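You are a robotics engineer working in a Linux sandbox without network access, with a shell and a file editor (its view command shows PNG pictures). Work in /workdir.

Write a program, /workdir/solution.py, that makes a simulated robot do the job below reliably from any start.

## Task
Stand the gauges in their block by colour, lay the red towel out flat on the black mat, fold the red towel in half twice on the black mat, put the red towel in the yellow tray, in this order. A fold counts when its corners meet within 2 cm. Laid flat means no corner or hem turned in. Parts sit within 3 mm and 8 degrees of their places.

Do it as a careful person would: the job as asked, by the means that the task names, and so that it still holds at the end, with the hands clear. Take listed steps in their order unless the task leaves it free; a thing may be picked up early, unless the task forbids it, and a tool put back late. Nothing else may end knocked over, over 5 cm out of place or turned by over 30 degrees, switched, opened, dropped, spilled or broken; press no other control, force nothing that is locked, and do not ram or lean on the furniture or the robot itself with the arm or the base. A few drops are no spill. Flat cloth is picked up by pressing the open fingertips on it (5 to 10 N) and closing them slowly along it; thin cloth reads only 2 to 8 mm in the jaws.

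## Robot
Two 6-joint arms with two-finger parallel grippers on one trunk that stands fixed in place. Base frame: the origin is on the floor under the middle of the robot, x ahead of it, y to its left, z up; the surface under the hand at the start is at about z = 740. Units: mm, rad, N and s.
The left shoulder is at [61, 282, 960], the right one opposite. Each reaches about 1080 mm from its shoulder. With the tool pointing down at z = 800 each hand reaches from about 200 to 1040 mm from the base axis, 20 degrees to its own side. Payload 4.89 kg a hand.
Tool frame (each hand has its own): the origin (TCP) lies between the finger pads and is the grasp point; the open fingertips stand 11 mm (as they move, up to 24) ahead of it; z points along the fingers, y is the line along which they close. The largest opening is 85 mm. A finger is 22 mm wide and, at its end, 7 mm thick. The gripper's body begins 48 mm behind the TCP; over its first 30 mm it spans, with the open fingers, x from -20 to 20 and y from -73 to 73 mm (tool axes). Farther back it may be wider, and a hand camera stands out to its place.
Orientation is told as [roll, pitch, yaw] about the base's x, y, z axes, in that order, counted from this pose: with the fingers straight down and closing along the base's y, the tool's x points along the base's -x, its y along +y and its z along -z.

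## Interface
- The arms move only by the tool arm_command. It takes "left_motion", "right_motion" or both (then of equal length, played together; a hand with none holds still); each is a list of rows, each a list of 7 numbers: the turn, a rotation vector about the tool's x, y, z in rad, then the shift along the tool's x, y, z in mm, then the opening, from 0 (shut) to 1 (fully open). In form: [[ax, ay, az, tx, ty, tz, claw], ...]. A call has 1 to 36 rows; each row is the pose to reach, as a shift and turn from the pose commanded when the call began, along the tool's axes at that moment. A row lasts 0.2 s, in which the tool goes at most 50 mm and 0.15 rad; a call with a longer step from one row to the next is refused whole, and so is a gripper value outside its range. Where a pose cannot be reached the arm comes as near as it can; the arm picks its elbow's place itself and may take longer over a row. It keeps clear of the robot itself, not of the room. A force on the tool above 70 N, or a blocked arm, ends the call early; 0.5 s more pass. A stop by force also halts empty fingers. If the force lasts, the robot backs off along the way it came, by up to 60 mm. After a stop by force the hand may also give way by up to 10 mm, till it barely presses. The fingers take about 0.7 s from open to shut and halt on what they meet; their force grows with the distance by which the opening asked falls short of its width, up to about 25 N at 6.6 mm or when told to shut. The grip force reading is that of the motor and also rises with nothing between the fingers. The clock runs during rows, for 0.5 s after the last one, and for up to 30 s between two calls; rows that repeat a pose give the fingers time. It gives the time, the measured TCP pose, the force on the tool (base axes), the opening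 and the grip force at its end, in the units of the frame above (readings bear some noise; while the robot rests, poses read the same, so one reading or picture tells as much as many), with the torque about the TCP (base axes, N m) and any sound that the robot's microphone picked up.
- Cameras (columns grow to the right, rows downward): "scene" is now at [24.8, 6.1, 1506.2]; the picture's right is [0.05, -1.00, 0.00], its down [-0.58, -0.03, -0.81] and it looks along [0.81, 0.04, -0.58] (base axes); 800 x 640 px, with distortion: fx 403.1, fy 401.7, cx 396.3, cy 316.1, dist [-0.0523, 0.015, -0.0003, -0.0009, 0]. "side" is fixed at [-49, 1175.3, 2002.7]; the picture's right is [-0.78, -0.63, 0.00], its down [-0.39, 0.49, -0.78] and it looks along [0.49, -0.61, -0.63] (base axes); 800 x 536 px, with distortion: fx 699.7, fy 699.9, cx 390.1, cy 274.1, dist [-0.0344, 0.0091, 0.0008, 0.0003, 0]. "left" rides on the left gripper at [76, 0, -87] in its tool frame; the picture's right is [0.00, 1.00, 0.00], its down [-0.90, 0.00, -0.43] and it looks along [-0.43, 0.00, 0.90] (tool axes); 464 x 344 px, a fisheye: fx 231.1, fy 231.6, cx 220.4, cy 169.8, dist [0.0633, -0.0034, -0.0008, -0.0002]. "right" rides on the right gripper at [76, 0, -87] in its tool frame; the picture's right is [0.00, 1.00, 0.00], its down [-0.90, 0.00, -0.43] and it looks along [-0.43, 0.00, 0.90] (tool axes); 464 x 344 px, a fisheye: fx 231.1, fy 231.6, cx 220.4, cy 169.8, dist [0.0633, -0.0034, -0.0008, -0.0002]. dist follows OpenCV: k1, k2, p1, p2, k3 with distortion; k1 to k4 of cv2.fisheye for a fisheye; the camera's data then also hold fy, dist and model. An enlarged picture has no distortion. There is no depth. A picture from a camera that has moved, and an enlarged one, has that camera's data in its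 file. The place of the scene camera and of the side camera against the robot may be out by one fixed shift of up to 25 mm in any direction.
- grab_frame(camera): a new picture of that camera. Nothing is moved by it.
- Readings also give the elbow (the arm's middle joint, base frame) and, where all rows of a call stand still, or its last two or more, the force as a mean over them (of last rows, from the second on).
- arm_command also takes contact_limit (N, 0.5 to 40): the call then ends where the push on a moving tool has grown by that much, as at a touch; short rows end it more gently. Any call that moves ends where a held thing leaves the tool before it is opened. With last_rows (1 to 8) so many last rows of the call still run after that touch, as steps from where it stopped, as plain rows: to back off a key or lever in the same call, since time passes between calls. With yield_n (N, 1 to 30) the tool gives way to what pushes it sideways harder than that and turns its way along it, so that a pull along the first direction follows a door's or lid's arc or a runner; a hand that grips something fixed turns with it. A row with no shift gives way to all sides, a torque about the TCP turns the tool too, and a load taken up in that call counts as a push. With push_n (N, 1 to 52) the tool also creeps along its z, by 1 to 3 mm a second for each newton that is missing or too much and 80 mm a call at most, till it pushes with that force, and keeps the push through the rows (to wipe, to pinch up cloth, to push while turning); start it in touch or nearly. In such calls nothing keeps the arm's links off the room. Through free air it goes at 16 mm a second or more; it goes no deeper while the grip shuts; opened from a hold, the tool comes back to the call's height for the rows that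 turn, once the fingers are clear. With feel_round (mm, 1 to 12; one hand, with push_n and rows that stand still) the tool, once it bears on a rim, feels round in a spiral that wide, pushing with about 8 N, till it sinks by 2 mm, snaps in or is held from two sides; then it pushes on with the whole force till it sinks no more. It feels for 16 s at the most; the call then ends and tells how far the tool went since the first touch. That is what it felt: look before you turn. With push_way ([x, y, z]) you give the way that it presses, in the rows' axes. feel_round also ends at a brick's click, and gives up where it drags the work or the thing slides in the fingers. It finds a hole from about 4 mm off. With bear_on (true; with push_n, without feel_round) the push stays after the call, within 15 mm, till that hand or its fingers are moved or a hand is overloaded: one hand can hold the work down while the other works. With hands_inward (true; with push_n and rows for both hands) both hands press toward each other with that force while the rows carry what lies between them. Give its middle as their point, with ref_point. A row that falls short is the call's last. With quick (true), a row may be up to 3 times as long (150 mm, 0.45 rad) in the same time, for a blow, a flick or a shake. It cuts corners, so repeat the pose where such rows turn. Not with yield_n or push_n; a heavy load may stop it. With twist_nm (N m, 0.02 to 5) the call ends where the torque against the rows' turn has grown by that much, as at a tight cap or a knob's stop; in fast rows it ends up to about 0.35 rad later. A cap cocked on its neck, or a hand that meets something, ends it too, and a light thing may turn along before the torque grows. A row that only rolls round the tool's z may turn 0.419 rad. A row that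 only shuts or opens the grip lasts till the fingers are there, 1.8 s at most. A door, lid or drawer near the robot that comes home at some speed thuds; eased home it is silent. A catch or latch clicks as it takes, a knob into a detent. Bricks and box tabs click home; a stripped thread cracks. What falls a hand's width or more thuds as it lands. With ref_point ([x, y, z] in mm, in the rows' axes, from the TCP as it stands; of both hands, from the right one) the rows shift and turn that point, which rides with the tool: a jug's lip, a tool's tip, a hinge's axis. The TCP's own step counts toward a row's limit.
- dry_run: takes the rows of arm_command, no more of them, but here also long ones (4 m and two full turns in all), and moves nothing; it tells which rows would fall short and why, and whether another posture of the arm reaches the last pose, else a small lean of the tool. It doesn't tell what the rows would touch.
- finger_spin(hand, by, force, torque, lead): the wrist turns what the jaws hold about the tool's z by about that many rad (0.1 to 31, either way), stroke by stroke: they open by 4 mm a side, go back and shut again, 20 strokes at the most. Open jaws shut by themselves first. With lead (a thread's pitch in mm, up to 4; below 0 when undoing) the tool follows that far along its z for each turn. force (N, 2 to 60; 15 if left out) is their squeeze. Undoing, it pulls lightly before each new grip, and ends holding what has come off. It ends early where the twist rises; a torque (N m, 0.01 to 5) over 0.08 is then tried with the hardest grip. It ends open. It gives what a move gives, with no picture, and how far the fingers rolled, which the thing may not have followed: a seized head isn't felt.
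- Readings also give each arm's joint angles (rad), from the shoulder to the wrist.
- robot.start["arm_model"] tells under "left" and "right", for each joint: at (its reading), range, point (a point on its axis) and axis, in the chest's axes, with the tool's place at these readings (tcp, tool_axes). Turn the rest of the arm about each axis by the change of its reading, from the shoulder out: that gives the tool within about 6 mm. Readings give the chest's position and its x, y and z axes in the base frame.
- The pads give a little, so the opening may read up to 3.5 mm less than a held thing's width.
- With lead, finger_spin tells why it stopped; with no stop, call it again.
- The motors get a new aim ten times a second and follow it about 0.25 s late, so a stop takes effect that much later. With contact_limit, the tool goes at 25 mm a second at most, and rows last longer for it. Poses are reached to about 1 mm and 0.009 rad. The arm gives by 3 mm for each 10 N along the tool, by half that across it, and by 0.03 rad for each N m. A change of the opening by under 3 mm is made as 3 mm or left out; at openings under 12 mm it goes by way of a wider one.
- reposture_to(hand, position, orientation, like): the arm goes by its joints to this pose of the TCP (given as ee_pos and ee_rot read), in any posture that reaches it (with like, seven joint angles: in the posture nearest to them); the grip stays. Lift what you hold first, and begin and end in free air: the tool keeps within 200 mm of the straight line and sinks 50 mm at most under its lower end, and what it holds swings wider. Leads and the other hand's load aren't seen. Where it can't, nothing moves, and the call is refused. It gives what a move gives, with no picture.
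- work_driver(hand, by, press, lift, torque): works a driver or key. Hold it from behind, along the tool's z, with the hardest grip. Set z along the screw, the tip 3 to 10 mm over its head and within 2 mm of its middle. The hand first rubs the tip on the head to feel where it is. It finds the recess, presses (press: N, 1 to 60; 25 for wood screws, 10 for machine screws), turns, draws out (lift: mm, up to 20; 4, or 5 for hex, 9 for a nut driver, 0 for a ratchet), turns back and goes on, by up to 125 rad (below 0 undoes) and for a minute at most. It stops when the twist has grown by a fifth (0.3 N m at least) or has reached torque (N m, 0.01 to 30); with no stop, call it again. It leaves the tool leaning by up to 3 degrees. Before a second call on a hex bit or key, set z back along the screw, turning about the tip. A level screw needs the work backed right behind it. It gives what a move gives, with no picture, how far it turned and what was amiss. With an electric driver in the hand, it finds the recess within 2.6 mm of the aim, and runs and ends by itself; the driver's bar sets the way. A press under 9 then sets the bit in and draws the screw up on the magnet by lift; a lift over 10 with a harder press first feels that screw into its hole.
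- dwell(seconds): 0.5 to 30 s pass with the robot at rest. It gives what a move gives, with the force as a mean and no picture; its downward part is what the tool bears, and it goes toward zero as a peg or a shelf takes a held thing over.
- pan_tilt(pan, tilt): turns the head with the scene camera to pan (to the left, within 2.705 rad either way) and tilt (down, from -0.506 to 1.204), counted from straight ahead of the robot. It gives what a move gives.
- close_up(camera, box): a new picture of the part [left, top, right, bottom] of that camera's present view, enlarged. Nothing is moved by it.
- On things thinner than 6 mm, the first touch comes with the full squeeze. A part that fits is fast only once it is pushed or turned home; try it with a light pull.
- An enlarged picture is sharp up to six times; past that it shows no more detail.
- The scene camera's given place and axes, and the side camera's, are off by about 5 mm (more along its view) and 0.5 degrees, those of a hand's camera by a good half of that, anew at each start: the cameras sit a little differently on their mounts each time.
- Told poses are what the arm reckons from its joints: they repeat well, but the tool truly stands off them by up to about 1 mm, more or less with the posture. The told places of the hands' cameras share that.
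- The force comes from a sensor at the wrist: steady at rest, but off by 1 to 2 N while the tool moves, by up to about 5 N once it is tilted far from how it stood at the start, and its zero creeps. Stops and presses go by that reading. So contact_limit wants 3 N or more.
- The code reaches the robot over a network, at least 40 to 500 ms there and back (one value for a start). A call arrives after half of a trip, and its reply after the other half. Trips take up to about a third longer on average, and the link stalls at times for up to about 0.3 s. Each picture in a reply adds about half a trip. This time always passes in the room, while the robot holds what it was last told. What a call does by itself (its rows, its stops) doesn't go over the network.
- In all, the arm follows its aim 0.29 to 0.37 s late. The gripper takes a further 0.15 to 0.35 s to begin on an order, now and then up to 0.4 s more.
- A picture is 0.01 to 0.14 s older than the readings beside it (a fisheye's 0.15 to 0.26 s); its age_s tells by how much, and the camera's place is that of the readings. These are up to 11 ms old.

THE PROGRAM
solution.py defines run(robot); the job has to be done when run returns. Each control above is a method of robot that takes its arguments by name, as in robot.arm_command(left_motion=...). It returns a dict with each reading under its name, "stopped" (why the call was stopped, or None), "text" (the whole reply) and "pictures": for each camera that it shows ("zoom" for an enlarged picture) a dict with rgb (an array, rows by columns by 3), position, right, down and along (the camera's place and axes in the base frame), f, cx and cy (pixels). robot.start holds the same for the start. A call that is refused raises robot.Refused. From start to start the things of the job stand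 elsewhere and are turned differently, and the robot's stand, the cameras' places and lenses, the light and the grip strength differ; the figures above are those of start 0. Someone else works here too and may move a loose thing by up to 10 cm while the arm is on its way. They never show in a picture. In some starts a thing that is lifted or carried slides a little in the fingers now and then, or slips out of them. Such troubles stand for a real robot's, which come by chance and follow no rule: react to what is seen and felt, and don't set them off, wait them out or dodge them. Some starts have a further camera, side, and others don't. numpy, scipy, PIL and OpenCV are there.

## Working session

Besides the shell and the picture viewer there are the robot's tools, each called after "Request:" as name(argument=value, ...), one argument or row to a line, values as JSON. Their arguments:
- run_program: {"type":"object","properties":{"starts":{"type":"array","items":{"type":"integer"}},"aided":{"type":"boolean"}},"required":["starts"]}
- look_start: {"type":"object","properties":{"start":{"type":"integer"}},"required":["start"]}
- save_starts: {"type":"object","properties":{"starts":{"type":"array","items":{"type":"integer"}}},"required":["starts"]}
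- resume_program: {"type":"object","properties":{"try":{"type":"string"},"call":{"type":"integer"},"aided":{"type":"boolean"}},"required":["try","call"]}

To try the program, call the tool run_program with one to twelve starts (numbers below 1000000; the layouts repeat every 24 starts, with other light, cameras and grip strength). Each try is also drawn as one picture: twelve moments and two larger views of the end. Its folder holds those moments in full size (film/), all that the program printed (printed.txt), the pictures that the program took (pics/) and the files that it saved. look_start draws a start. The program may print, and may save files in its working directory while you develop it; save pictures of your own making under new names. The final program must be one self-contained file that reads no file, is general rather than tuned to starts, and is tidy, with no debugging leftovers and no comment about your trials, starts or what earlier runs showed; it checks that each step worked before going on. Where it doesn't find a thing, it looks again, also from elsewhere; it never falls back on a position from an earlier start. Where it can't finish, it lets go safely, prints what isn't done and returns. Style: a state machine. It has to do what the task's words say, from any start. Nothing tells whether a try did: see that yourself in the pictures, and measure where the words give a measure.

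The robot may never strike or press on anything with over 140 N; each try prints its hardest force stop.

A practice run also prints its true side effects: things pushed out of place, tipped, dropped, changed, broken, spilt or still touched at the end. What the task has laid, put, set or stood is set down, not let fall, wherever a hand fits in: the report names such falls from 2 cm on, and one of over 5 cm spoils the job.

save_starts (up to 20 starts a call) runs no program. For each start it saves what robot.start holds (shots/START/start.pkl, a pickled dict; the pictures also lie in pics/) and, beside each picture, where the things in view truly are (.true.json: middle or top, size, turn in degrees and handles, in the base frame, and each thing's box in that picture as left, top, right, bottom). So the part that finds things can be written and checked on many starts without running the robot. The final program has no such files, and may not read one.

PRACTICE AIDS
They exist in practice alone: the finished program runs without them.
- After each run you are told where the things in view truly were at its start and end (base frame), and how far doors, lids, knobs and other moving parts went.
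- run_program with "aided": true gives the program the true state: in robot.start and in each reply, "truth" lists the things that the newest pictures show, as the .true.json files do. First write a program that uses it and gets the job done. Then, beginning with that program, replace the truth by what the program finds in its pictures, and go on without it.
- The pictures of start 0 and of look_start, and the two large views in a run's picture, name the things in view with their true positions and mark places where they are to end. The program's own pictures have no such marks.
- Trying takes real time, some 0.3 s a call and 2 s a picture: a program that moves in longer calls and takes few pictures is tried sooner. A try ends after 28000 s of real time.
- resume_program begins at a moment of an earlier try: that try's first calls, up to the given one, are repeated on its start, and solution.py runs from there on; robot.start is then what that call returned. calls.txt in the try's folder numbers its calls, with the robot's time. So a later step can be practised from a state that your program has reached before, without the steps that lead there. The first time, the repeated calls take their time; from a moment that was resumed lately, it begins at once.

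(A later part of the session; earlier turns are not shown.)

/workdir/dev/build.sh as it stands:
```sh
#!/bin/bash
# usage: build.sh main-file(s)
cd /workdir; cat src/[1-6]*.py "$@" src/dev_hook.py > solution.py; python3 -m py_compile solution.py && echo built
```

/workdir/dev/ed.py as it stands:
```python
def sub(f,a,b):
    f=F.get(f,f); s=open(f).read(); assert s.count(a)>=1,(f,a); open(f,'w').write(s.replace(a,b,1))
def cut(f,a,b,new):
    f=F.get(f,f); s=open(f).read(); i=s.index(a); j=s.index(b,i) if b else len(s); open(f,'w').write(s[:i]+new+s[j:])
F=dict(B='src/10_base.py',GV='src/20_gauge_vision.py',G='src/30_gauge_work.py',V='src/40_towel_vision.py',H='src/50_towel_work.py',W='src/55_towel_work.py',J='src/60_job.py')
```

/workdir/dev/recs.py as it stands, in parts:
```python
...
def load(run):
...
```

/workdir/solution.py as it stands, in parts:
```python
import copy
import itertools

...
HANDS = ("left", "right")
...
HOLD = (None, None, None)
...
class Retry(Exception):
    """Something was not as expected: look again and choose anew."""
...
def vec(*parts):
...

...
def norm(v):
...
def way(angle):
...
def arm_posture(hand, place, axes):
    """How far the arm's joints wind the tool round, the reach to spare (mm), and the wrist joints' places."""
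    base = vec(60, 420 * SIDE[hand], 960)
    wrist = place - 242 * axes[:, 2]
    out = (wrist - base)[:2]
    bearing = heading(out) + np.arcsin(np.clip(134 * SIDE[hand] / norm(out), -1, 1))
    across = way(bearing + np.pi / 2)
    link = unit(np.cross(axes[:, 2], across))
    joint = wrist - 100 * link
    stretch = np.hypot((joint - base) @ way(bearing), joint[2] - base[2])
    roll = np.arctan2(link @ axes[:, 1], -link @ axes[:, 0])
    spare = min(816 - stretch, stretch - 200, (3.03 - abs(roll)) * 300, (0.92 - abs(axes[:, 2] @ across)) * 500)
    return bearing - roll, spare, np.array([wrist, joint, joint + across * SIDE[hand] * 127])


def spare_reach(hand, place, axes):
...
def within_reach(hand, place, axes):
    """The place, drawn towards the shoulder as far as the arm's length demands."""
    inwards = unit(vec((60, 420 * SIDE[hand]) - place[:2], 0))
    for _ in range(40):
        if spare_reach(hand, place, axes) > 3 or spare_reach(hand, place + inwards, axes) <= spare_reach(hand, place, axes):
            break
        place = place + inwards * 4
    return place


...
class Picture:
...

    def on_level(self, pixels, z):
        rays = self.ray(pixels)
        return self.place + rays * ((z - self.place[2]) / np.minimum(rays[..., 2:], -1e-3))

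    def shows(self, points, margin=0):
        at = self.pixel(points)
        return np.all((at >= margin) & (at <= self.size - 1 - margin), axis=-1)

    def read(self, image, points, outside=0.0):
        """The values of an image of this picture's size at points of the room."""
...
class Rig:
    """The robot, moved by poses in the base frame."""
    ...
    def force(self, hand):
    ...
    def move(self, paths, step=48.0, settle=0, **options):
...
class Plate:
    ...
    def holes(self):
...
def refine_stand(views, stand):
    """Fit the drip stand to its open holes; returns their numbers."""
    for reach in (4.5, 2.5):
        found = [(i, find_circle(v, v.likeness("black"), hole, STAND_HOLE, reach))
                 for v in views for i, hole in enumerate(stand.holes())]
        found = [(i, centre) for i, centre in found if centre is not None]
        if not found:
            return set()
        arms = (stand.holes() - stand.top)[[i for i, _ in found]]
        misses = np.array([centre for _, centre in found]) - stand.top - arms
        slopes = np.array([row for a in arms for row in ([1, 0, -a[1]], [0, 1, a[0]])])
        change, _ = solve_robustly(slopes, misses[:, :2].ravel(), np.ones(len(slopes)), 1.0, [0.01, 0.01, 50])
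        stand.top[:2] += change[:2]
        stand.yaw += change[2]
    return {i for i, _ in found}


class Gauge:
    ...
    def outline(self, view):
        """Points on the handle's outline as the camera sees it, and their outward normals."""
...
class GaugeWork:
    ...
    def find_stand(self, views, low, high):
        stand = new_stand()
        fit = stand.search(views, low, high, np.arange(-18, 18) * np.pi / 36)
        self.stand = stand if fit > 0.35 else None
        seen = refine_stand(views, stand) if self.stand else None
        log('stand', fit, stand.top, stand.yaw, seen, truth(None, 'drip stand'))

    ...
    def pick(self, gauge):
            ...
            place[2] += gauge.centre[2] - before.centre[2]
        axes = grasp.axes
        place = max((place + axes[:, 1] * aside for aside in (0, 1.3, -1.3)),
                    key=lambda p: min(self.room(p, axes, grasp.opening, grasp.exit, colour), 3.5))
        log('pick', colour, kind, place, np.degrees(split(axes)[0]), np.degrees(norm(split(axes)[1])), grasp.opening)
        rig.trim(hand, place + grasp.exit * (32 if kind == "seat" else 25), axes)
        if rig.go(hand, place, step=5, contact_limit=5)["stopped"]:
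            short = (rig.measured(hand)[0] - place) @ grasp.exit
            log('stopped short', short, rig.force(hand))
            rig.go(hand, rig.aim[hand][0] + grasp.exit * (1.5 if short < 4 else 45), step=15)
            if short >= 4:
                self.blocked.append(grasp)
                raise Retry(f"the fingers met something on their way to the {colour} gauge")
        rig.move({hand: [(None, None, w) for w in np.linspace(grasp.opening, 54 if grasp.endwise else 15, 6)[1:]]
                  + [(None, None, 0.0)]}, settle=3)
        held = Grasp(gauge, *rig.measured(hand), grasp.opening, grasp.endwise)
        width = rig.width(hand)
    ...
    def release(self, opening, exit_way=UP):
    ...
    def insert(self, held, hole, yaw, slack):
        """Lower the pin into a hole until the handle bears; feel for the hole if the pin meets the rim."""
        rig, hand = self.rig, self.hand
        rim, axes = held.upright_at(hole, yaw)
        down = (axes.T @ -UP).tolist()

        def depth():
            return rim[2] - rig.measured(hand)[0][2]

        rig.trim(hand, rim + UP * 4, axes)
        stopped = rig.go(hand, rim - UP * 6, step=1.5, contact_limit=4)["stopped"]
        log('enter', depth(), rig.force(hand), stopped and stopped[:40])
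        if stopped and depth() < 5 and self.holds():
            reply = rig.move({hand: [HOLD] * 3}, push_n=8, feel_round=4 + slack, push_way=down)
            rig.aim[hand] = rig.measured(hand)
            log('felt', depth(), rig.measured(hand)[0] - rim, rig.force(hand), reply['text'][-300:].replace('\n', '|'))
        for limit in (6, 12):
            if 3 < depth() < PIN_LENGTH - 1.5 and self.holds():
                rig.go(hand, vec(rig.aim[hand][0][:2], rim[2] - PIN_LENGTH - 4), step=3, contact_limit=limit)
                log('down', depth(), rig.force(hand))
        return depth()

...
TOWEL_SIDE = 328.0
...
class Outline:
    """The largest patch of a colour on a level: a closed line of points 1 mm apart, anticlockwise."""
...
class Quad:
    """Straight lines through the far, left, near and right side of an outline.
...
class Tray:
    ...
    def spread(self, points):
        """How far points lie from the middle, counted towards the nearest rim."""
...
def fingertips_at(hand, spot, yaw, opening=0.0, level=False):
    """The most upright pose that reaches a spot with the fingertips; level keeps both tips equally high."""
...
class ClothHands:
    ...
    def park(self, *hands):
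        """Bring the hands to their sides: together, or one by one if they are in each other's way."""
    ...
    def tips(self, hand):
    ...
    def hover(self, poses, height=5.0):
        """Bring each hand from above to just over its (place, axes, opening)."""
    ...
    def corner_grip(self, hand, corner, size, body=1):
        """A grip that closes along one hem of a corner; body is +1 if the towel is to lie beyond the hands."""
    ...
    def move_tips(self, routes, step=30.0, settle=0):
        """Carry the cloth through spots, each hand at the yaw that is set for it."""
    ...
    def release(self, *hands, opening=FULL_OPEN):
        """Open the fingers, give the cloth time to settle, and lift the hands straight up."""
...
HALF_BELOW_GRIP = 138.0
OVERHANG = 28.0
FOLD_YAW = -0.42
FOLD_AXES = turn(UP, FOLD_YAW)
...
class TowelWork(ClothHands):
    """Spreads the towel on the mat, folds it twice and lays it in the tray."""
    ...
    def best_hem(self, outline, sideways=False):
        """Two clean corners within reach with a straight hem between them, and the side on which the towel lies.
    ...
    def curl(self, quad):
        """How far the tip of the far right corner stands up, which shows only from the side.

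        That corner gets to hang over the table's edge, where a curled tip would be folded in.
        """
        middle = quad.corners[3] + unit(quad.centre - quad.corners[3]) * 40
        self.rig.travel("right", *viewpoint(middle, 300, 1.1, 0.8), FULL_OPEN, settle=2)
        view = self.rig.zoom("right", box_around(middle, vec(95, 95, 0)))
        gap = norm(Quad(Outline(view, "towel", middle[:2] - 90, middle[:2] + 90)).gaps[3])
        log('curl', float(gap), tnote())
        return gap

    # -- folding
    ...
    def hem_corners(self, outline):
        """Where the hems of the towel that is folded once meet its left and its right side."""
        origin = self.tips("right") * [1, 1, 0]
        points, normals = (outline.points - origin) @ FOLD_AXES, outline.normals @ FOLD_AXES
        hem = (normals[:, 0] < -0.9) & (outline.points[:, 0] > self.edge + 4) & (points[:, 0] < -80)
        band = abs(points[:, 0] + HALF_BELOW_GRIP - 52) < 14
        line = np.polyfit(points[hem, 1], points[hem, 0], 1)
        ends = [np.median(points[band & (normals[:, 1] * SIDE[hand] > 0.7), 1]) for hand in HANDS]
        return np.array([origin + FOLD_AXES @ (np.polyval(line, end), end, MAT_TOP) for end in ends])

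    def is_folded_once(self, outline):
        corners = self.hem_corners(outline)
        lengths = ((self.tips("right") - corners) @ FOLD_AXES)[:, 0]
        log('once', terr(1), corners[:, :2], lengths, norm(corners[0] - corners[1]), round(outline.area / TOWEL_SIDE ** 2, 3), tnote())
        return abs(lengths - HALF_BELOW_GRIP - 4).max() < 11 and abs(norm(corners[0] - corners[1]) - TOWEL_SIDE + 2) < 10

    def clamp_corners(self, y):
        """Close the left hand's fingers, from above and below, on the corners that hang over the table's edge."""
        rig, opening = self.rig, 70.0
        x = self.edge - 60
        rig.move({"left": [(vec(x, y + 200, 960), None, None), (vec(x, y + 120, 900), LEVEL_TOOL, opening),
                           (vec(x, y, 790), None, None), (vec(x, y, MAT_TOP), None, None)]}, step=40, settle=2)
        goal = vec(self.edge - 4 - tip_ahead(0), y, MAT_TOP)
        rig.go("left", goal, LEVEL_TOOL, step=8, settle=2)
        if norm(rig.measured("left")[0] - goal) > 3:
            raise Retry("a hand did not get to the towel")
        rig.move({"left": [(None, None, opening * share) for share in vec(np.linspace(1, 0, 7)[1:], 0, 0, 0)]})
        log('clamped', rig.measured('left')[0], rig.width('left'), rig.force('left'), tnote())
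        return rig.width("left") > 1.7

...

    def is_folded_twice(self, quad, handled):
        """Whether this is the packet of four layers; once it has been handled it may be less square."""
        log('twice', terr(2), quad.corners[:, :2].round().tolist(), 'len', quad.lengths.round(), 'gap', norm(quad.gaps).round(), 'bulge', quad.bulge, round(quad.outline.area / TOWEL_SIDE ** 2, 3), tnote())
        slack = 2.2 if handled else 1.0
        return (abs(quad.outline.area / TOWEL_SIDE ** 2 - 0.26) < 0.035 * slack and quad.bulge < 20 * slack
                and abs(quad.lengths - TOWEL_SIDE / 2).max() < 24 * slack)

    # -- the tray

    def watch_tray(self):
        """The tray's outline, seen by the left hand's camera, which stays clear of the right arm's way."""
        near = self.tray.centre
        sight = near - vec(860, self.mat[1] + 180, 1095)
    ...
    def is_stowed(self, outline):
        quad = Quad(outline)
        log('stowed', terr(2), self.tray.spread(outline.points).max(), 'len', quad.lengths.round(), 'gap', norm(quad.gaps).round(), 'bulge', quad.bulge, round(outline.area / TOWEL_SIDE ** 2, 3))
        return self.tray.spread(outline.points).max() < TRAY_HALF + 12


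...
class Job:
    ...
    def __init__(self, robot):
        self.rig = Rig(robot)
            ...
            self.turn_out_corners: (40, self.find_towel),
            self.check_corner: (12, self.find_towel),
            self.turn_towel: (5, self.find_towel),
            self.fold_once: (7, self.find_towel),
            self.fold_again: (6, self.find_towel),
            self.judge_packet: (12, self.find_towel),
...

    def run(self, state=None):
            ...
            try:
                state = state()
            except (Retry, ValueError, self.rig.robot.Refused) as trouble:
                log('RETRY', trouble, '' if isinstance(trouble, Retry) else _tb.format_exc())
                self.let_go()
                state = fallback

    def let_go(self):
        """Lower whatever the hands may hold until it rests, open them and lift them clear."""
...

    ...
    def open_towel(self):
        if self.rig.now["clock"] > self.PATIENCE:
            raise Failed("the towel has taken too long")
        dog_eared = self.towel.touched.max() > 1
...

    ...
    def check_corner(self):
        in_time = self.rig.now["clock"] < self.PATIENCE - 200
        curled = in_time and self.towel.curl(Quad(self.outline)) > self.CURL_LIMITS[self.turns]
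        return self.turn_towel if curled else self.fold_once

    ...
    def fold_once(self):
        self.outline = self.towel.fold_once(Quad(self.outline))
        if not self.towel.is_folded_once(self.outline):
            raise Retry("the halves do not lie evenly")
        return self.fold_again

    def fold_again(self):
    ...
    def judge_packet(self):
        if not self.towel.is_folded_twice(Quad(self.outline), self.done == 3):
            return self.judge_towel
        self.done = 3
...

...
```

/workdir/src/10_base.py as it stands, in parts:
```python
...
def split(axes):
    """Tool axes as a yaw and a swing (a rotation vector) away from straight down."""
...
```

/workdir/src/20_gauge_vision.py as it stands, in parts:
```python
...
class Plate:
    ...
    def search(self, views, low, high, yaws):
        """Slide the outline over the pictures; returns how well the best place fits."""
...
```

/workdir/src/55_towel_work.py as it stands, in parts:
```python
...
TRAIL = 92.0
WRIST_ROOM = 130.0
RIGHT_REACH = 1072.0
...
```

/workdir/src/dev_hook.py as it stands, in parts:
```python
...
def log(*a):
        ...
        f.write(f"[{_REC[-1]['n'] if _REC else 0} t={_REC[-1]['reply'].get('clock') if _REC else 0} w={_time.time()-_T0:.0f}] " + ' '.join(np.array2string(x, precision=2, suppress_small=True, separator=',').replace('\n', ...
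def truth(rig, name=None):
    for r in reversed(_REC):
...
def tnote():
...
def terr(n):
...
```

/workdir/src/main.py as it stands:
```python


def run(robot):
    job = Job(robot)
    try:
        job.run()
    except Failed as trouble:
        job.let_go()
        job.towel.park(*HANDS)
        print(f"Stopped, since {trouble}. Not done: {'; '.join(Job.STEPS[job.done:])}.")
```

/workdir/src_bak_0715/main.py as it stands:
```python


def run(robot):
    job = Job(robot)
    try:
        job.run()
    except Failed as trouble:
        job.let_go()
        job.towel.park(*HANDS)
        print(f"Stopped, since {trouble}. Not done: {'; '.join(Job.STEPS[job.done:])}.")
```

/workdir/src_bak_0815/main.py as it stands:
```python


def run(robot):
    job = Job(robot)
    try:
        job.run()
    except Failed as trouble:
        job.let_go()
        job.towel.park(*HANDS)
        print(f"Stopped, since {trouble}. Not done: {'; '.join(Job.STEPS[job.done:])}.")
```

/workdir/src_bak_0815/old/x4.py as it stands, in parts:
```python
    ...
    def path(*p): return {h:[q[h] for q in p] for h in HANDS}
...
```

```bash
cd /workdir && sed -i 's/WRIST_ROOM = 130.0/WRIST_ROOM = 125.0/' src/55_towel_work.py && cat > dev/ft.py <<'EOF'
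import sys,glob,re,numpy as np
for f in sorted(sum((glob.glob(f'/workdir/runs/{r}*/log.txt') for r in sys.argv[1:]),[])):
    row=''
    for l in open(f):
        l=l.split('|')[0]
        if ' once ' in l:
            if row: print(row)
            m=re.search(r'once (ERR1=\d+)? ?\[\[.*\]\] \[(.*?)\] ([\d.]+) ([\d.]+)',l); row=f"{f.split('/')[-2]:13s} {m[1]} L {np.round(eval('['+m[2]+']'))} W {m[3]} A {m[4]}"
        elif ' twice ' in l and row:
            m=re.search(r'twice (ERR2=\d+)? ?\[\[.*\]\] len (.*)',l); row+=f" || {m[1]} {m[2].replace('.,',',').replace('.]',']').strip()}"
        elif ' stowed ' in l and row:
            m=re.search(r'stowed (ERR2=\d+)? ?[\d.]+ len (.*)',l); row+=f" || {m[1]} {m[2].replace('.,',',').replace('.]',']').strip()}"
    if row: print(row)
EOF
python3 dev/ft.py 045 046 047 | sed 's/bulge/b/g; s/_start/_/'
```

```text
045_72   ERR1=9 L [145. 150.] W 329.23 A 0.52 || ERR2=13 [169,170,163,171] gap [2,1,5,2] b 3.47 0.26 || ERR2=18 [125,167,172,165] gap [2,9,4,2] b 15.66 0.22
045_72   ERR1=16 L [141. 147.] W 328.12 A 0.52 || ERR2=16 [167,173,169,169] gap [9,2,1,2] b 5.72 0.27 || ERR2=12 [130,169,163,166] gap [ 1,11, 4, 3] b 15.24 0.22
045_72   ERR1=14 L [145. 149.] W 330.76 A 0.52 || ERR2=13 [160,169,160,186] gap [ 1, 3,10,23] b 18.36 0.26
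045_72   ERR1=20 L [145. 149.] W 328.19 A 0.52 || ERR2=29 [170,170,166,172] gap [4,2,4,2] b 3.65 0.27 || ERR2=18 [129,166,169,166] gap [ 4,14, 4, 2] b 19.59 0.21
045_73   ERR1=19 L [145. 146.] W 329.28 A 0.51 || ERR2=23 [168,172,167,174] gap [15, 7, 2,12] b 10.80 0.27 || ERR2=32 [139,167,176,160] gap [ 2,18, 4, 0] b 14.30 0.23
045_74   ERR1=14 L [146. 144.] W 329.27 A 0.51 || ERR2=18 [167,167,172,170] gap [5,7,4,2] b 4.48 0.27 || ERR2=15 [156,163,162,164] gap [3,6,3,2] b 9.65 0.24
045_75   ERR1=8 L [148. 144.] W 332.54 A 0.52 || ERR2=17 [159,171,168,171] gap [10, 3, 3, 3] b 7.67 0.26 || ERR2=20 [143,180,174,164] gap [10,13, 4, 1] b 11.60 0.24
045_76   ERR1=11 L [143. 149.] W 329.83 A 0.52 || ERR2=17 [165,176,164,168] gap [13, 6, 5, 3] b 9.01 0.26 || ERR2=25 [151,160,169,160] gap [3,6,3,2] b 9.21 0.23
045_77   ERR1=22 L [141. 140.] W 338.35 A 0.51 || ERR2=24 [154,179,168,168] gap [ 7,11, 3, 4] b 6.63 0.26 || ERR2=23 [138,186,160,158] gap [4,8,4,1] b 13.20 0.23
045_78   ERR1=9 L [147. 149.] W 328.66 A 0.51 || ERR2=10 [157,175,163,165] gap [10, 7, 2, 2] b 6.06 0.25 || ERR2=5 [147,163,164,164] gap [2,5,2,0] b 8.12 0.23
045_79   ERR1=57 L [165. 152.] W 332.48 A 0.54
045_79   ERR1=11 L [141. 150.] W 328.98 A 0.52 || ERR2=13 [161,175,146,168] gap [12, 5, 2, 3] b 8.94 0.24
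045_79   ERR1=14 L [141. 146.] W 331.64 A 0.52 || ERR2=22 [163,173,167,169] gap [ 8,10, 4, 2] b 11.38 0.26 || ERR2=33 [169,157,177,166] gap [2,5,3,2] b 11.32 0.25
045_80   ERR1=7 L [147. 151.] W 330.31 A 0.52 || ERR2=13 [168,170,169,171] gap [6,3,2,2] b 4.54 0.27 || ERR2=12 [158,161,168,171] gap [2,3,3,1] b 13.75 0.24
045_81   ERR1=7 L [142. 152.] W 330.54 A 0.52 || ERR2=15 [152,174,145,172] gap [8,0,4,2] b 8.86 0.24
045_81   ERR1=31 L [142. 142.] W 342.51 A 0.52
045_81   ERR1=15 L [146. 145.] W 330.43 A 0.52 || ERR2=14 [153,168,169,178] gap [ 8,14, 4,11] b 10.63 0.25 || ERR2=12 [159,192,169,182] gap [33,10, 6, 7] b 24.13 0.26
045_81   ERR1=26 L [145. 145.] W 328.53 A 0.51 || ERR2=28 [170,177,158,178] gap [15, 8, 6, 7] b 11.53 0.26 || ERR2=32 [151,168,156,162] gap [ 6,11, 3, 2] b 9.31 0.23
045_82   ERR1=52 L [139. 167.] W 340.23 A 0.53
045_82   ERR1=7 L [143. 152.] W 327.66 A 0.51 || ERR2=16 [164,171,167,170] gap [8,1,2,2] b 6.52 0.26 || ERR2=15 [145,160,165,170] gap [1,4,5,1] b 11.09 0.23
045_93   ERR1=8 L [141. 146.] W 330.53 A 0.51 || ERR2=16 [171,180,165,169] gap [14, 2, 2, 2] b 11.16 0.27 || ERR2=27 [147,168,170,163] gap [1,6,4,2] b 6.06 0.24
046_79   ERR1=16 L [145. 142.] W 330.34 A 0.51 || ERR2=26 [161,178,164,167] gap [7,6,4,4] b 11.59 0.26 || ERR2=29 [144,169,165,170] gap [4,6,3,1] b 6.58 0.24 || ERR2=29 [138,164,162,176] gap [3,5,5,1] b 11.50 0.23
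046_81   ERR1=23 L [148. 150.] W 333.00 A 0.52 || ERR2=20 [170,170,162,176] gap [4,1,6,7] b 5.05 0.27 || ERR2=21 [152,169,169,173] gap [1,2,7,1] b 6.28 0.26 || ERR2=26 [140,162,168,178] gap [ 2, 4,10, 0] b 15.07 0.23
046_83   ERR1=17 L [143. 151.] W 333.95 A 0.52 || ERR2=14 [165,175,168,172] gap [6,6,2,2] b 7.03 0.27 || ERR2=8 [157,167,167,172] gap [6,4,3,1] b 8.08 0.25 || ERR2=7 [148,157,163,172] gap [1,1,4,1] b 14.46 0.23
046_84   ERR1=21 L [147. 145.] W 328.88 A 0.51 || ERR2=29 [166,172,168,172] gap [2,8,7,6] b 5.03 0.27 || ERR2=27 [149,166,170,172] gap [6,6,7,1] b 10.73 0.25 || ERR2=28 [145,168,168,175] gap [4,6,5,1] b 13.90 0.24
046_85   ERR1=5 L [145. 151.] W 331.10 A 0.52 || ERR2=10 [163,172,167,168] gap [4,2,5,2] b 4.09 0.26 || ERR2=8 [147,164,169,172] gap [3,4,6,1] b 20.86 0.24 || ERR2=10 [145,159,165,171] gap [1,3,4,2] b 14.97 0.23
046_86   ERR1=27 L [146. 143.] W 328.79 A 0.51 || ERR2=30 [152,171,161,176] gap [3,6,2,7] b 7.97 0.25 || ERR2=31 [141,168,168,175] gap [2,7,3,5] b 10.95 0.24 || ERR2=31 [155,171,165,160] gap [4,6,2,2] b 8.00 0.25 || ERR2=32 [145,167,168,165] gap [1,8,4,1] b 13.30 0.24
046_87   ERR1=13 L [143. 142.] W 335.70 A 0.52 || ERR2=14 [165,165,168,174] gap [10, 3, 2, 3] b 7.89 0.26 || ERR2=13 [159,166,165,170] gap [16, 3, 2, 0] b 12.69 0.25 || ERR2=19 [149,168,170,168] gap [ 4,10, 3, 0] b 13.40 0.24
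046_88   ERR1=5 L [146. 148.] W 329.28 A 0.52 || ERR2=8 [165,172,165,167] gap [0,4,3,3] b 2.70 0.26 || ERR2=8 [143,167,170,172] gap [1,8,5,2] b 11.27 0.24 || ERR2=10 [147,163,165,174] gap [5,5,4,2] b 12.37 0.24
046_89   ERR1=12 L [145. 145.] W 331.13 A 0.51 || ERR2=11 [167,173,163,172] gap [5,3,2,2] b 6.91 0.26 || ERR2=9 [156,167,164,171] gap [5,4,3,0] b 10.85 0.25 || ERR2=9 [148,158,164,170] gap [1,4,4,1] b 15.72 0.23
046_90   ERR1=7 L [145. 147.] W 330.85 A 0.52 || ERR2=7 [166,171,166,168] gap [4,4,3,2] b 3.47 0.26 || ERR2=5 [152,165,167,168] gap [2,6,4,1] b 8.73 0.24 || ERR2=6 [141,162,167,174] gap [1,5,5,6] b 9.45 0.23
046_91   ERR1=24 L [146. 149.] W 328.81 A 0.51 || ERR2=12 [164,167,168,170] gap [0,4,3,4] b 4.11 0.26 || ERR2=11 [141,164,172,172] gap [3,8,4,1] b 18.48 0.23 || ERR2=15 [145,164,167,177] gap [2,6,3,1] b 15.03 0.24
046_92   ERR1=8 L [146. 148.] W 328.95 A 0.51 || ERR2=12 [166,171,167,170] gap [0,3,4,3] b 3.43 0.27 || ERR2=12 [155,170,167,169] gap [1,4,5,0] b 8.92 0.25 || ERR2=12 [145,159,167,174] gap [1,5,5,1] b 14.52 0.23
047_100  ERR1=24 L [146. 148.] W 329.12 A 0.51 || ERR2=9 [166,169,164,165] gap [1,5,3,4] b 3.10 0.26 || ERR2=8 [145,162,168,172] gap [1,5,5,0] b 14.92 0.23
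047_101  ERR1=6 L [143. 144.] W 327.17 A 0.51 || ERR2=8 [147,169,169,168] gap [1,3,6,2] b 4.35 0.25 || ERR2=9 [154,159,169,174] gap [0,5,7,3] b 10.40 0.25
047_84   ERR1=7 L [143. 148.] W 330.49 A 0.52 || ERR2=9 [166,170,163,170] gap [8,4,1,2] b 8.12 0.26 || ERR2=10 [158,161,166,171] gap [3,3,2,0] b 8.81 0.25
047_85   ERR1=16 L [146. 148.] W 330.09 A 0.51 || ERR2=16 [159,170,172,169] gap [2,8,4,2] b 5.82 0.26 || ERR2=12 [155,160,165,164] gap [1,4,3,0] b 6.46 0.24
047_86   ERR1=13 L [145. 138.] W 335.08 A 0.51 || ERR2=18 [165,169,166,173] gap [0,8,1,6] b 5.17 0.26 || ERR2=22 [144,176,171,168] gap [ 3,12, 3, 1] b 8.69 0.25
047_94   ERR1=11 L [143. 147.] W 330.16 A 0.52 || ERR2=16 [160,173,165,171] gap [1,4,4,2] b 5.35 0.26 || ERR2=10 [148,159,164,170] gap [0,6,4,1] b 10.56 0.23
047_95   ERR1=13 L [145. 150.] W 329.54 A 0.52 || ERR2=18 [166,169,165,171] gap [0,5,2,3] b 3.64 0.26 || ERR2=15 [154,159,167,179] gap [2,3,3,3] b 12.44 0.25
047_96   ERR1=13 L [148. 143.] W 333.79 A 0.52 || ERR2=18 [171,172,165,168] gap [4,5,3,3] b 4.53 0.27 || ERR2=22 [148,174,163,164] gap [7,5,4,1] b 6.13 0.24
047_97   ERR1=11 L [147. 151.] W 326.75 A 0.51 || ERR2=15 [168,174,164,170] gap [6,8,5,4] b 5.44 0.27 || ERR2=12 [141,170,171,173] gap [ 0,11, 4, 1] b 17.92 0.24
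047_98   ERR1=10 L [146. 148.] W 330.10 A 0.52 || ERR2=12 [168,169,167,170] gap [1,1,4,3] b 3.85 0.27 || ERR2=10 [147,166,169,179] gap [1,6,3,3] b 14.64 0.24
047_99   ERR1=8 L [137. 145.] W 332.15 A 0.51 || ERR2=16 [168,170,166,174] gap [3,7,2,3] b 7.81 0.26 || ERR2=17 [155,170,168,170] gap [1,6,5,1] b 12.50 0.25
```

```bash
cd /workdir && cat > /tmp/e3.py <<'EOF'
exec(open('dev/ed.py').read())
cut('W','    def is_folded_once(self, outline):','    def clamp_corners(','''    def is_folded_once(self, outline, strict):
        """Whether the halves cover each other: one that lies askew makes the towel wider at its hems."""
        corners = self.hem_corners(outline)
        lengths = ((self.tips("right") - corners) @ FOLD_AXES)[:, 0]
        excess = norm(corners[0] - corners[1]) - TOWEL_SIDE
        log('once', terr(1), corners[:, :2], lengths, norm(corners[0] - corners[1]), round(outline.area / TOWEL_SIDE ** 2, 3), tnote())
        return abs(lengths - HALF_BELOW_GRIP - 4).max() < 11 + 3 * (not strict) and -12 < excess < (4.2 if strict else 11)

    def draw_onto_table(self):
        """Draw the once folded towel clear of the table's edge and let go, so that its upper hem can be taken."""
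        self.yaw["right"] -= FOLD_YAW / 2
        self.move_tips({"right": [self.tips("right") + way(FOLD_YAW * 0.7) * (OVERHANG + 50)]}, 10, 2)
        self.release("right")

''')
cut('W','    def is_folded_twice(self, quad, handled):','    # -- the tray','''    def is_folded_twice(self, quad, slack):
        """Whether this is the packet of four layers, with no pleat at the far end of its last crease."""
        log('twice', terr(2), quad.corners[:, :2].round().tolist(), 'len', quad.lengths.round(), 'gap', norm(quad.gaps).round(), 'bulge', quad.bulge, round(quad.outline.area / TOWEL_SIDE ** 2, 3), tnote())
        return (abs(quad.outline.area / TOWEL_SIDE ** 2 - 0.26) < 0.035 * slack and quad.bulge < 20 * slack
                and abs(quad.lengths - TOWEL_SIDE / 2).max() < 24 * slack and norm(quad.gaps[0]) < 13 * slack ** 2)

''')
sub('W','''        gap = norm(Quad(Outline(view, "towel", middle[:2] - 90, middle[:2] + 90)).gaps[3])
        log('curl', float(gap), tnote())
        return gap
''','''        tip = Quad(Outline(view, "towel", middle[:2] - 90, middle[:2] + 90))
        log('curl', float(norm(tip.gaps[3])), tnote())
        return norm(tip.gaps[3])
''')
sub('W','''        quad = Quad(outline)
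        log('stowed', terr(2), self.tray.spread(outline.points).max(), 'len', quad.lengths.round(), 'gap', norm(quad.gaps).round(), 'bulge', quad.bulge, round(outline.area / TOWEL_SIDE ** 2, 3))
''','''        log('stowed', terr(2), self.tray.spread(outline.points).max(), 'len', Quad(outline).lengths.round(), 'gap', norm(Quad(outline).gaps).round(), 'bulge', Quad(outline).bulge, round(outline.area / TOWEL_SIDE ** 2, 3))
''')
sub('J','''        if not self.towel.is_folded_once(self.outline):
            raise Retry("the halves do not lie evenly")
        return self.fold_again
''','''        return self.fold_again if self.towel.is_folded_once(self.outline, self.has_time(500)) else self.undo_fold

    def undo_fold(self):
        self.towel.draw_onto_table()
        return self.find_towel
''')
sub('J','''        if not self.towel.is_folded_twice(Quad(self.outline), self.done == 3):
''','''        slack = 2.2 if self.done == 3 else 1.0 if self.has_time(600) else 1.3
        if not self.towel.is_folded_twice(Quad(self.outline), slack):
''')
sub('J','''            self.fold_once: (7, self.find_towel),
''','''            self.fold_once: (10, self.find_towel),
            self.undo_fold: (10, self.find_towel),
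''')
sub('J','self.check_corner: (12,','self.check_corner: (15,')
sub('J','''        if self.rig.now["clock"] > self.PATIENCE:
''','''        if not self.has_time(0):
''')
sub('J','''        in_time = self.rig.now["clock"] < self.PATIENCE - 200
        curled = in_time and self''','''        curled = self.has_time(200) and self''')
sub('J','''    def let_go(self):''','''    def has_time(self, seconds):
        return self.rig.now["clock"] + seconds < self.PATIENCE

    def let_go(self):''')
sub('J','''self.rig.robot.Refused) as trouble:
                log('RETRY', trouble, '' if isinstance(trouble, Retry) else _tb.format_exc())
''','''self.rig.robot.Refused):
                log('RETRY', _why())
''')
sub('src/dev_hook.py','def truth(','''def _why():
    import sys
    e = sys.exc_info()[1]
    return str(e) if isinstance(e, Retry) else _tb.format_exc()
def truth(''')
sub('G','''        seen = refine_stand(views, stand) if self.stand else None
        log('stand', fit, stand.top, stand.yaw, seen, truth''','''        if self.stand:
            refine_stand(views, stand)
        log('stand', fit, stand.top, stand.yaw, truth''')
sub('G','            reply = rig.move({hand: [HOLD] * 3}','            rig.move({hand: [HOLD] * 3}')
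sub('G',''', rig.force(hand), reply['text'][-300:].replace('\\n', '|'))''',''', rig.force(hand))''')
sub('GV','''open holes; returns their numbers."""''','''open holes."""''')
sub('GV','''            return set()
''','''            return
''')
sub('GV','''    return {i for i, _ in found}
''','')
sub('B','import copy\n','''"""Stands six pin gauges in their block by colour, then spreads a towel on the mat, folds it twice and stows it.

The parts, from the bottom up: geometry, camera models, the robot (Rig), finding and handling the gauges
(GaugeWork), finding and handling the towel (TowelWork), and the state machine that leads through the job (Job).
Lengths are in mm and angles in rad, in the robot's base frame unless a name or a remark says otherwise.
"""

import copy
''')
EOF
python3 /tmp/e3.py && cat > dev/final.py <<'EOF'
"""build the final solution.py: sources without log statements"""
import ast,glob,sys
s=''.join(open(f).read() for f in sorted(glob.glob('/workdir/src/[1-6]*.py'))+['/workdir/src/main.py'])
drop=set()
for n in ast.walk(ast.parse(s)):
    if isinstance(n,ast.Expr) and isinstance(n.value,ast.Call) and getattr(n.value.func,'id','')=='log':
        drop|=set(range(n.lineno,n.end_lineno+1))
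s=''.join(l for i,l in enumerate(s.splitlines(True),1) if i not in drop)
compile(s,'s','exec'); open(sys.argv[1] if len(sys.argv)>1 else '/workdir/solution.py','w').write(s)
print(len(s.splitlines()),'lines; longest',max(map(len,s.splitlines())))
EOF
python3 dev/final.py /tmp/final.py; python3 -m pyflakes /tmp/final.py 2>&1 | head; dev/build.sh src/main.py; grep -n "truth\|tnote\|terr\|describe\|log(" /tmp/final.py; awk 'length>120{print FNR": "length}' /tmp/final.py
```

```text
2157 lines; longest 124
python3.13: No module named pyflakes
built
233:                fit = ramp(np.log(value + 0.02), np.log(0.8), np.log(0.28)) * ramp(saturation, 0.5, 0.3)
637:            shade = np.median(view.read(np.log(view.rgb.min(2) + 8.0).astype(np.float32), grid, 4.0), axis=0)
1142:        self.shade = view.read(np.log(view.rgb.sum(2) + 20.0).astype(np.float32), self.grid)
116: 124
1823: 122
```

```bash
cd /workdir && cat > /tmp/e4.py <<'EOF'
exec(open('dev/ed.py').read())
sub('W','''        line = np.polyfit(points[hem, 1]''','''        if hem.sum() < 60:
            raise Retry("the hems are not in clear view")
        line = np.polyfit(points[hem, 1]''')
sub('W','''        return abs(lengths - HALF_BELOW_GRIP - 4).max() < 11 + 3 * (not strict) and -12 < excess < (4.2 if strict else 11)
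''','''        uneven, askew = (11, 4.2) if strict else (14, 11)
        return abs(lengths - HALF_BELOW_GRIP - 4).max() < uneven and -12 < excess < askew
''')
sub('B','''    spare = min(816 - stretch, stretch - 200, (3.03 - abs(roll)) * 300, (0.92 - abs(axes[:, 2] @ across)) * 500)''','''    spare = min(816 - stretch, stretch - 200, (3.03 - abs(roll)) * 300, (0.92 - abs(axes[:, 2] @ across)) * 500)''')
sub('B','''        if spare_reach(hand, place, axes) > 3 or spare_reach(hand, place + inwards, axes) <= spare_reach(hand, place, axes):
''','''        spare = spare_reach(hand, place, axes)
        if spare > 3 or spare_reach(hand, place + inwards, axes) <= spare:
''')
EOF
python3 /tmp/e4.py; dev/build.sh src/main.py; python3 dev/final.py /tmp/final.py; cat > dev/lint.py <<'EOF'
import ast,sys,builtins,re
src=open(sys.argv[1]).read(); T=ast.parse(src)
top=set(dir(builtins))
for n in T.body:
    if isinstance(n,(ast.FunctionDef,ast.ClassDef)): top.add(n.name)
    elif isinstance(n,(ast.Import,ast.ImportFrom)): top|={(a.asname or a.name) for a in n.names}
    else: top|={x.id for x in ast.walk(n) if isinstance(x,ast.Name) and isinstance(x.ctx,ast.Store)}
fs=[n for n in T.body if isinstance(n,ast.FunctionDef)]+[m for n in T.body if isinstance(n,ast.ClassDef) for m in n.body if isinstance(m,ast.FunctionDef)]
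for f in fs:
    st={x.id for x in ast.walk(f) if isinstance(x,ast.Name) and isinstance(x.ctx,ast.Store)}|{a.arg for a in ast.walk(f) if isinstance(a,ast.arg)}|{x.name for x in ast.walk(f) if isinstance(x,(ast.FunctionDef,ast.ExceptHandler)) and x is not f and x.name}
    ld={x.id for x in ast.walk(f) if isinstance(x,ast.Name) and isinstance(x.ctx,ast.Load)}
    if ld-st-top: print('undefined',f.name,ld-st-top)
    if st-ld-{'_','self'}: print('unused',f.name,st-ld-{'_','self'})
for name in sorted((top-set(dir(builtins)))|{f.name for f in fs}|set(re.findall(r'self\.(\w+)',src))):
    if len(re.findall(r'\b'+name+r'\b',src))<2 and not name.startswith('__'): print('once',name)
EOF
python3 dev/lint.py /tmp/final.py
cat > dev/t2.py <<'EOF'
import sys,re,numpy as np,pickle
sys.path.insert(0,'/workdir'); sys.path.insert(0,'/workdir/dev'); import solution as S, recs
from solution import *
S.log=lambda *a:print('   ',*a) if a[0] in('hems','once') else None
class FakeRig(Rig):
    def __init__(s,now):
        s.now=dict(now); s.aim={h:Rig.measured(s,h) for h in HANDS}; s.opening={h:0.0 for h in HANDS}
    def measured(s,h): return s.aim[h]
    def play(s,poses,**o):
        for h in poses: s.aim[h]=poses[h][-1][:2]; print('   play',h,len(poses[h]),poses[h][-1][0].round())
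        return {'stopped':None}
for run,n in (('047_start96',355),('047_start96',224)):
    R=recs.load(run); now={}
    for r in R[:n+1]: now.update(r['reply'])
    v=recs.pic(R[n],Picture); rig=FakeRig(now); T=TowelWork(rig); T.mat=vec(850,30,742); T.edge=600.
    o=Outline(v,'towel',(520,-250),(1100,330))
    if n==355:
        print(T.is_folded_once(o,True),T.is_folded_once(o,False)); T.yaw['right']=1.15; T.draw_onto_table(); T.park(*HANDS); T.edge=500
    h=T.best_hem(o)
    if h:
        T.edge=500; T.take_hem=None; T.hover({hand:(*fingertips_at(hand,*T.corner_grip(hand,c,0,h[1]),True),48.) for hand,c in zip(HANDS,h[0])})
EOF
python3 dev/t2.py
```

```text
built
2161 lines; longest 119
once on_level
    once  [[ 695.95002424  188.15986737]
 [ 563.3311081  -120.18874854]] [150.28074594 145.64124021] 335.6585256634791 0.523 
    once  [[ 695.95002424  188.15986737]
 [ 563.3311081  -120.18874854]] [150.28074594 145.64124021] 335.6585256634791 0.523 
False True
   play right 10 [ 782. -178.  784.]
   play right 7 [ 782. -178.  784.]
   play right 5 [ 782. -178.  854.]
   play left 14 [ 490.  590. 1020.]
   play right 14 [ 490. -590. 1020.]
    hems [(np.float64(3.0), 1, [702.0, 189.0], [568.0, -120.0])]
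   play left 21 [724. 162. 769.]
   play right 21 [ 602. -117.  769.]
    hems [(np.float64(1.7), 1, [669.0, -112.0], [981.0, -142.0]), (np.float64(1.6), 1, [706.0, 222.0], [669.0, -112.0])]
   play left 19 [734. 203. 769.]
   play right 19 [ 701. -100.  769.]
```

```bash
cd /workdir && python3 - <<'EOF'
exec(open('dev/ed.py').read())
cut('B','    def on_level(self','    def shows(','')
EOF
dev/build.sh src/main.py; python3 dev/final.py /tmp/final.py; python3 dev/lint.py /tmp/final.py
```

```text
built
2157 lines; longest 119
```

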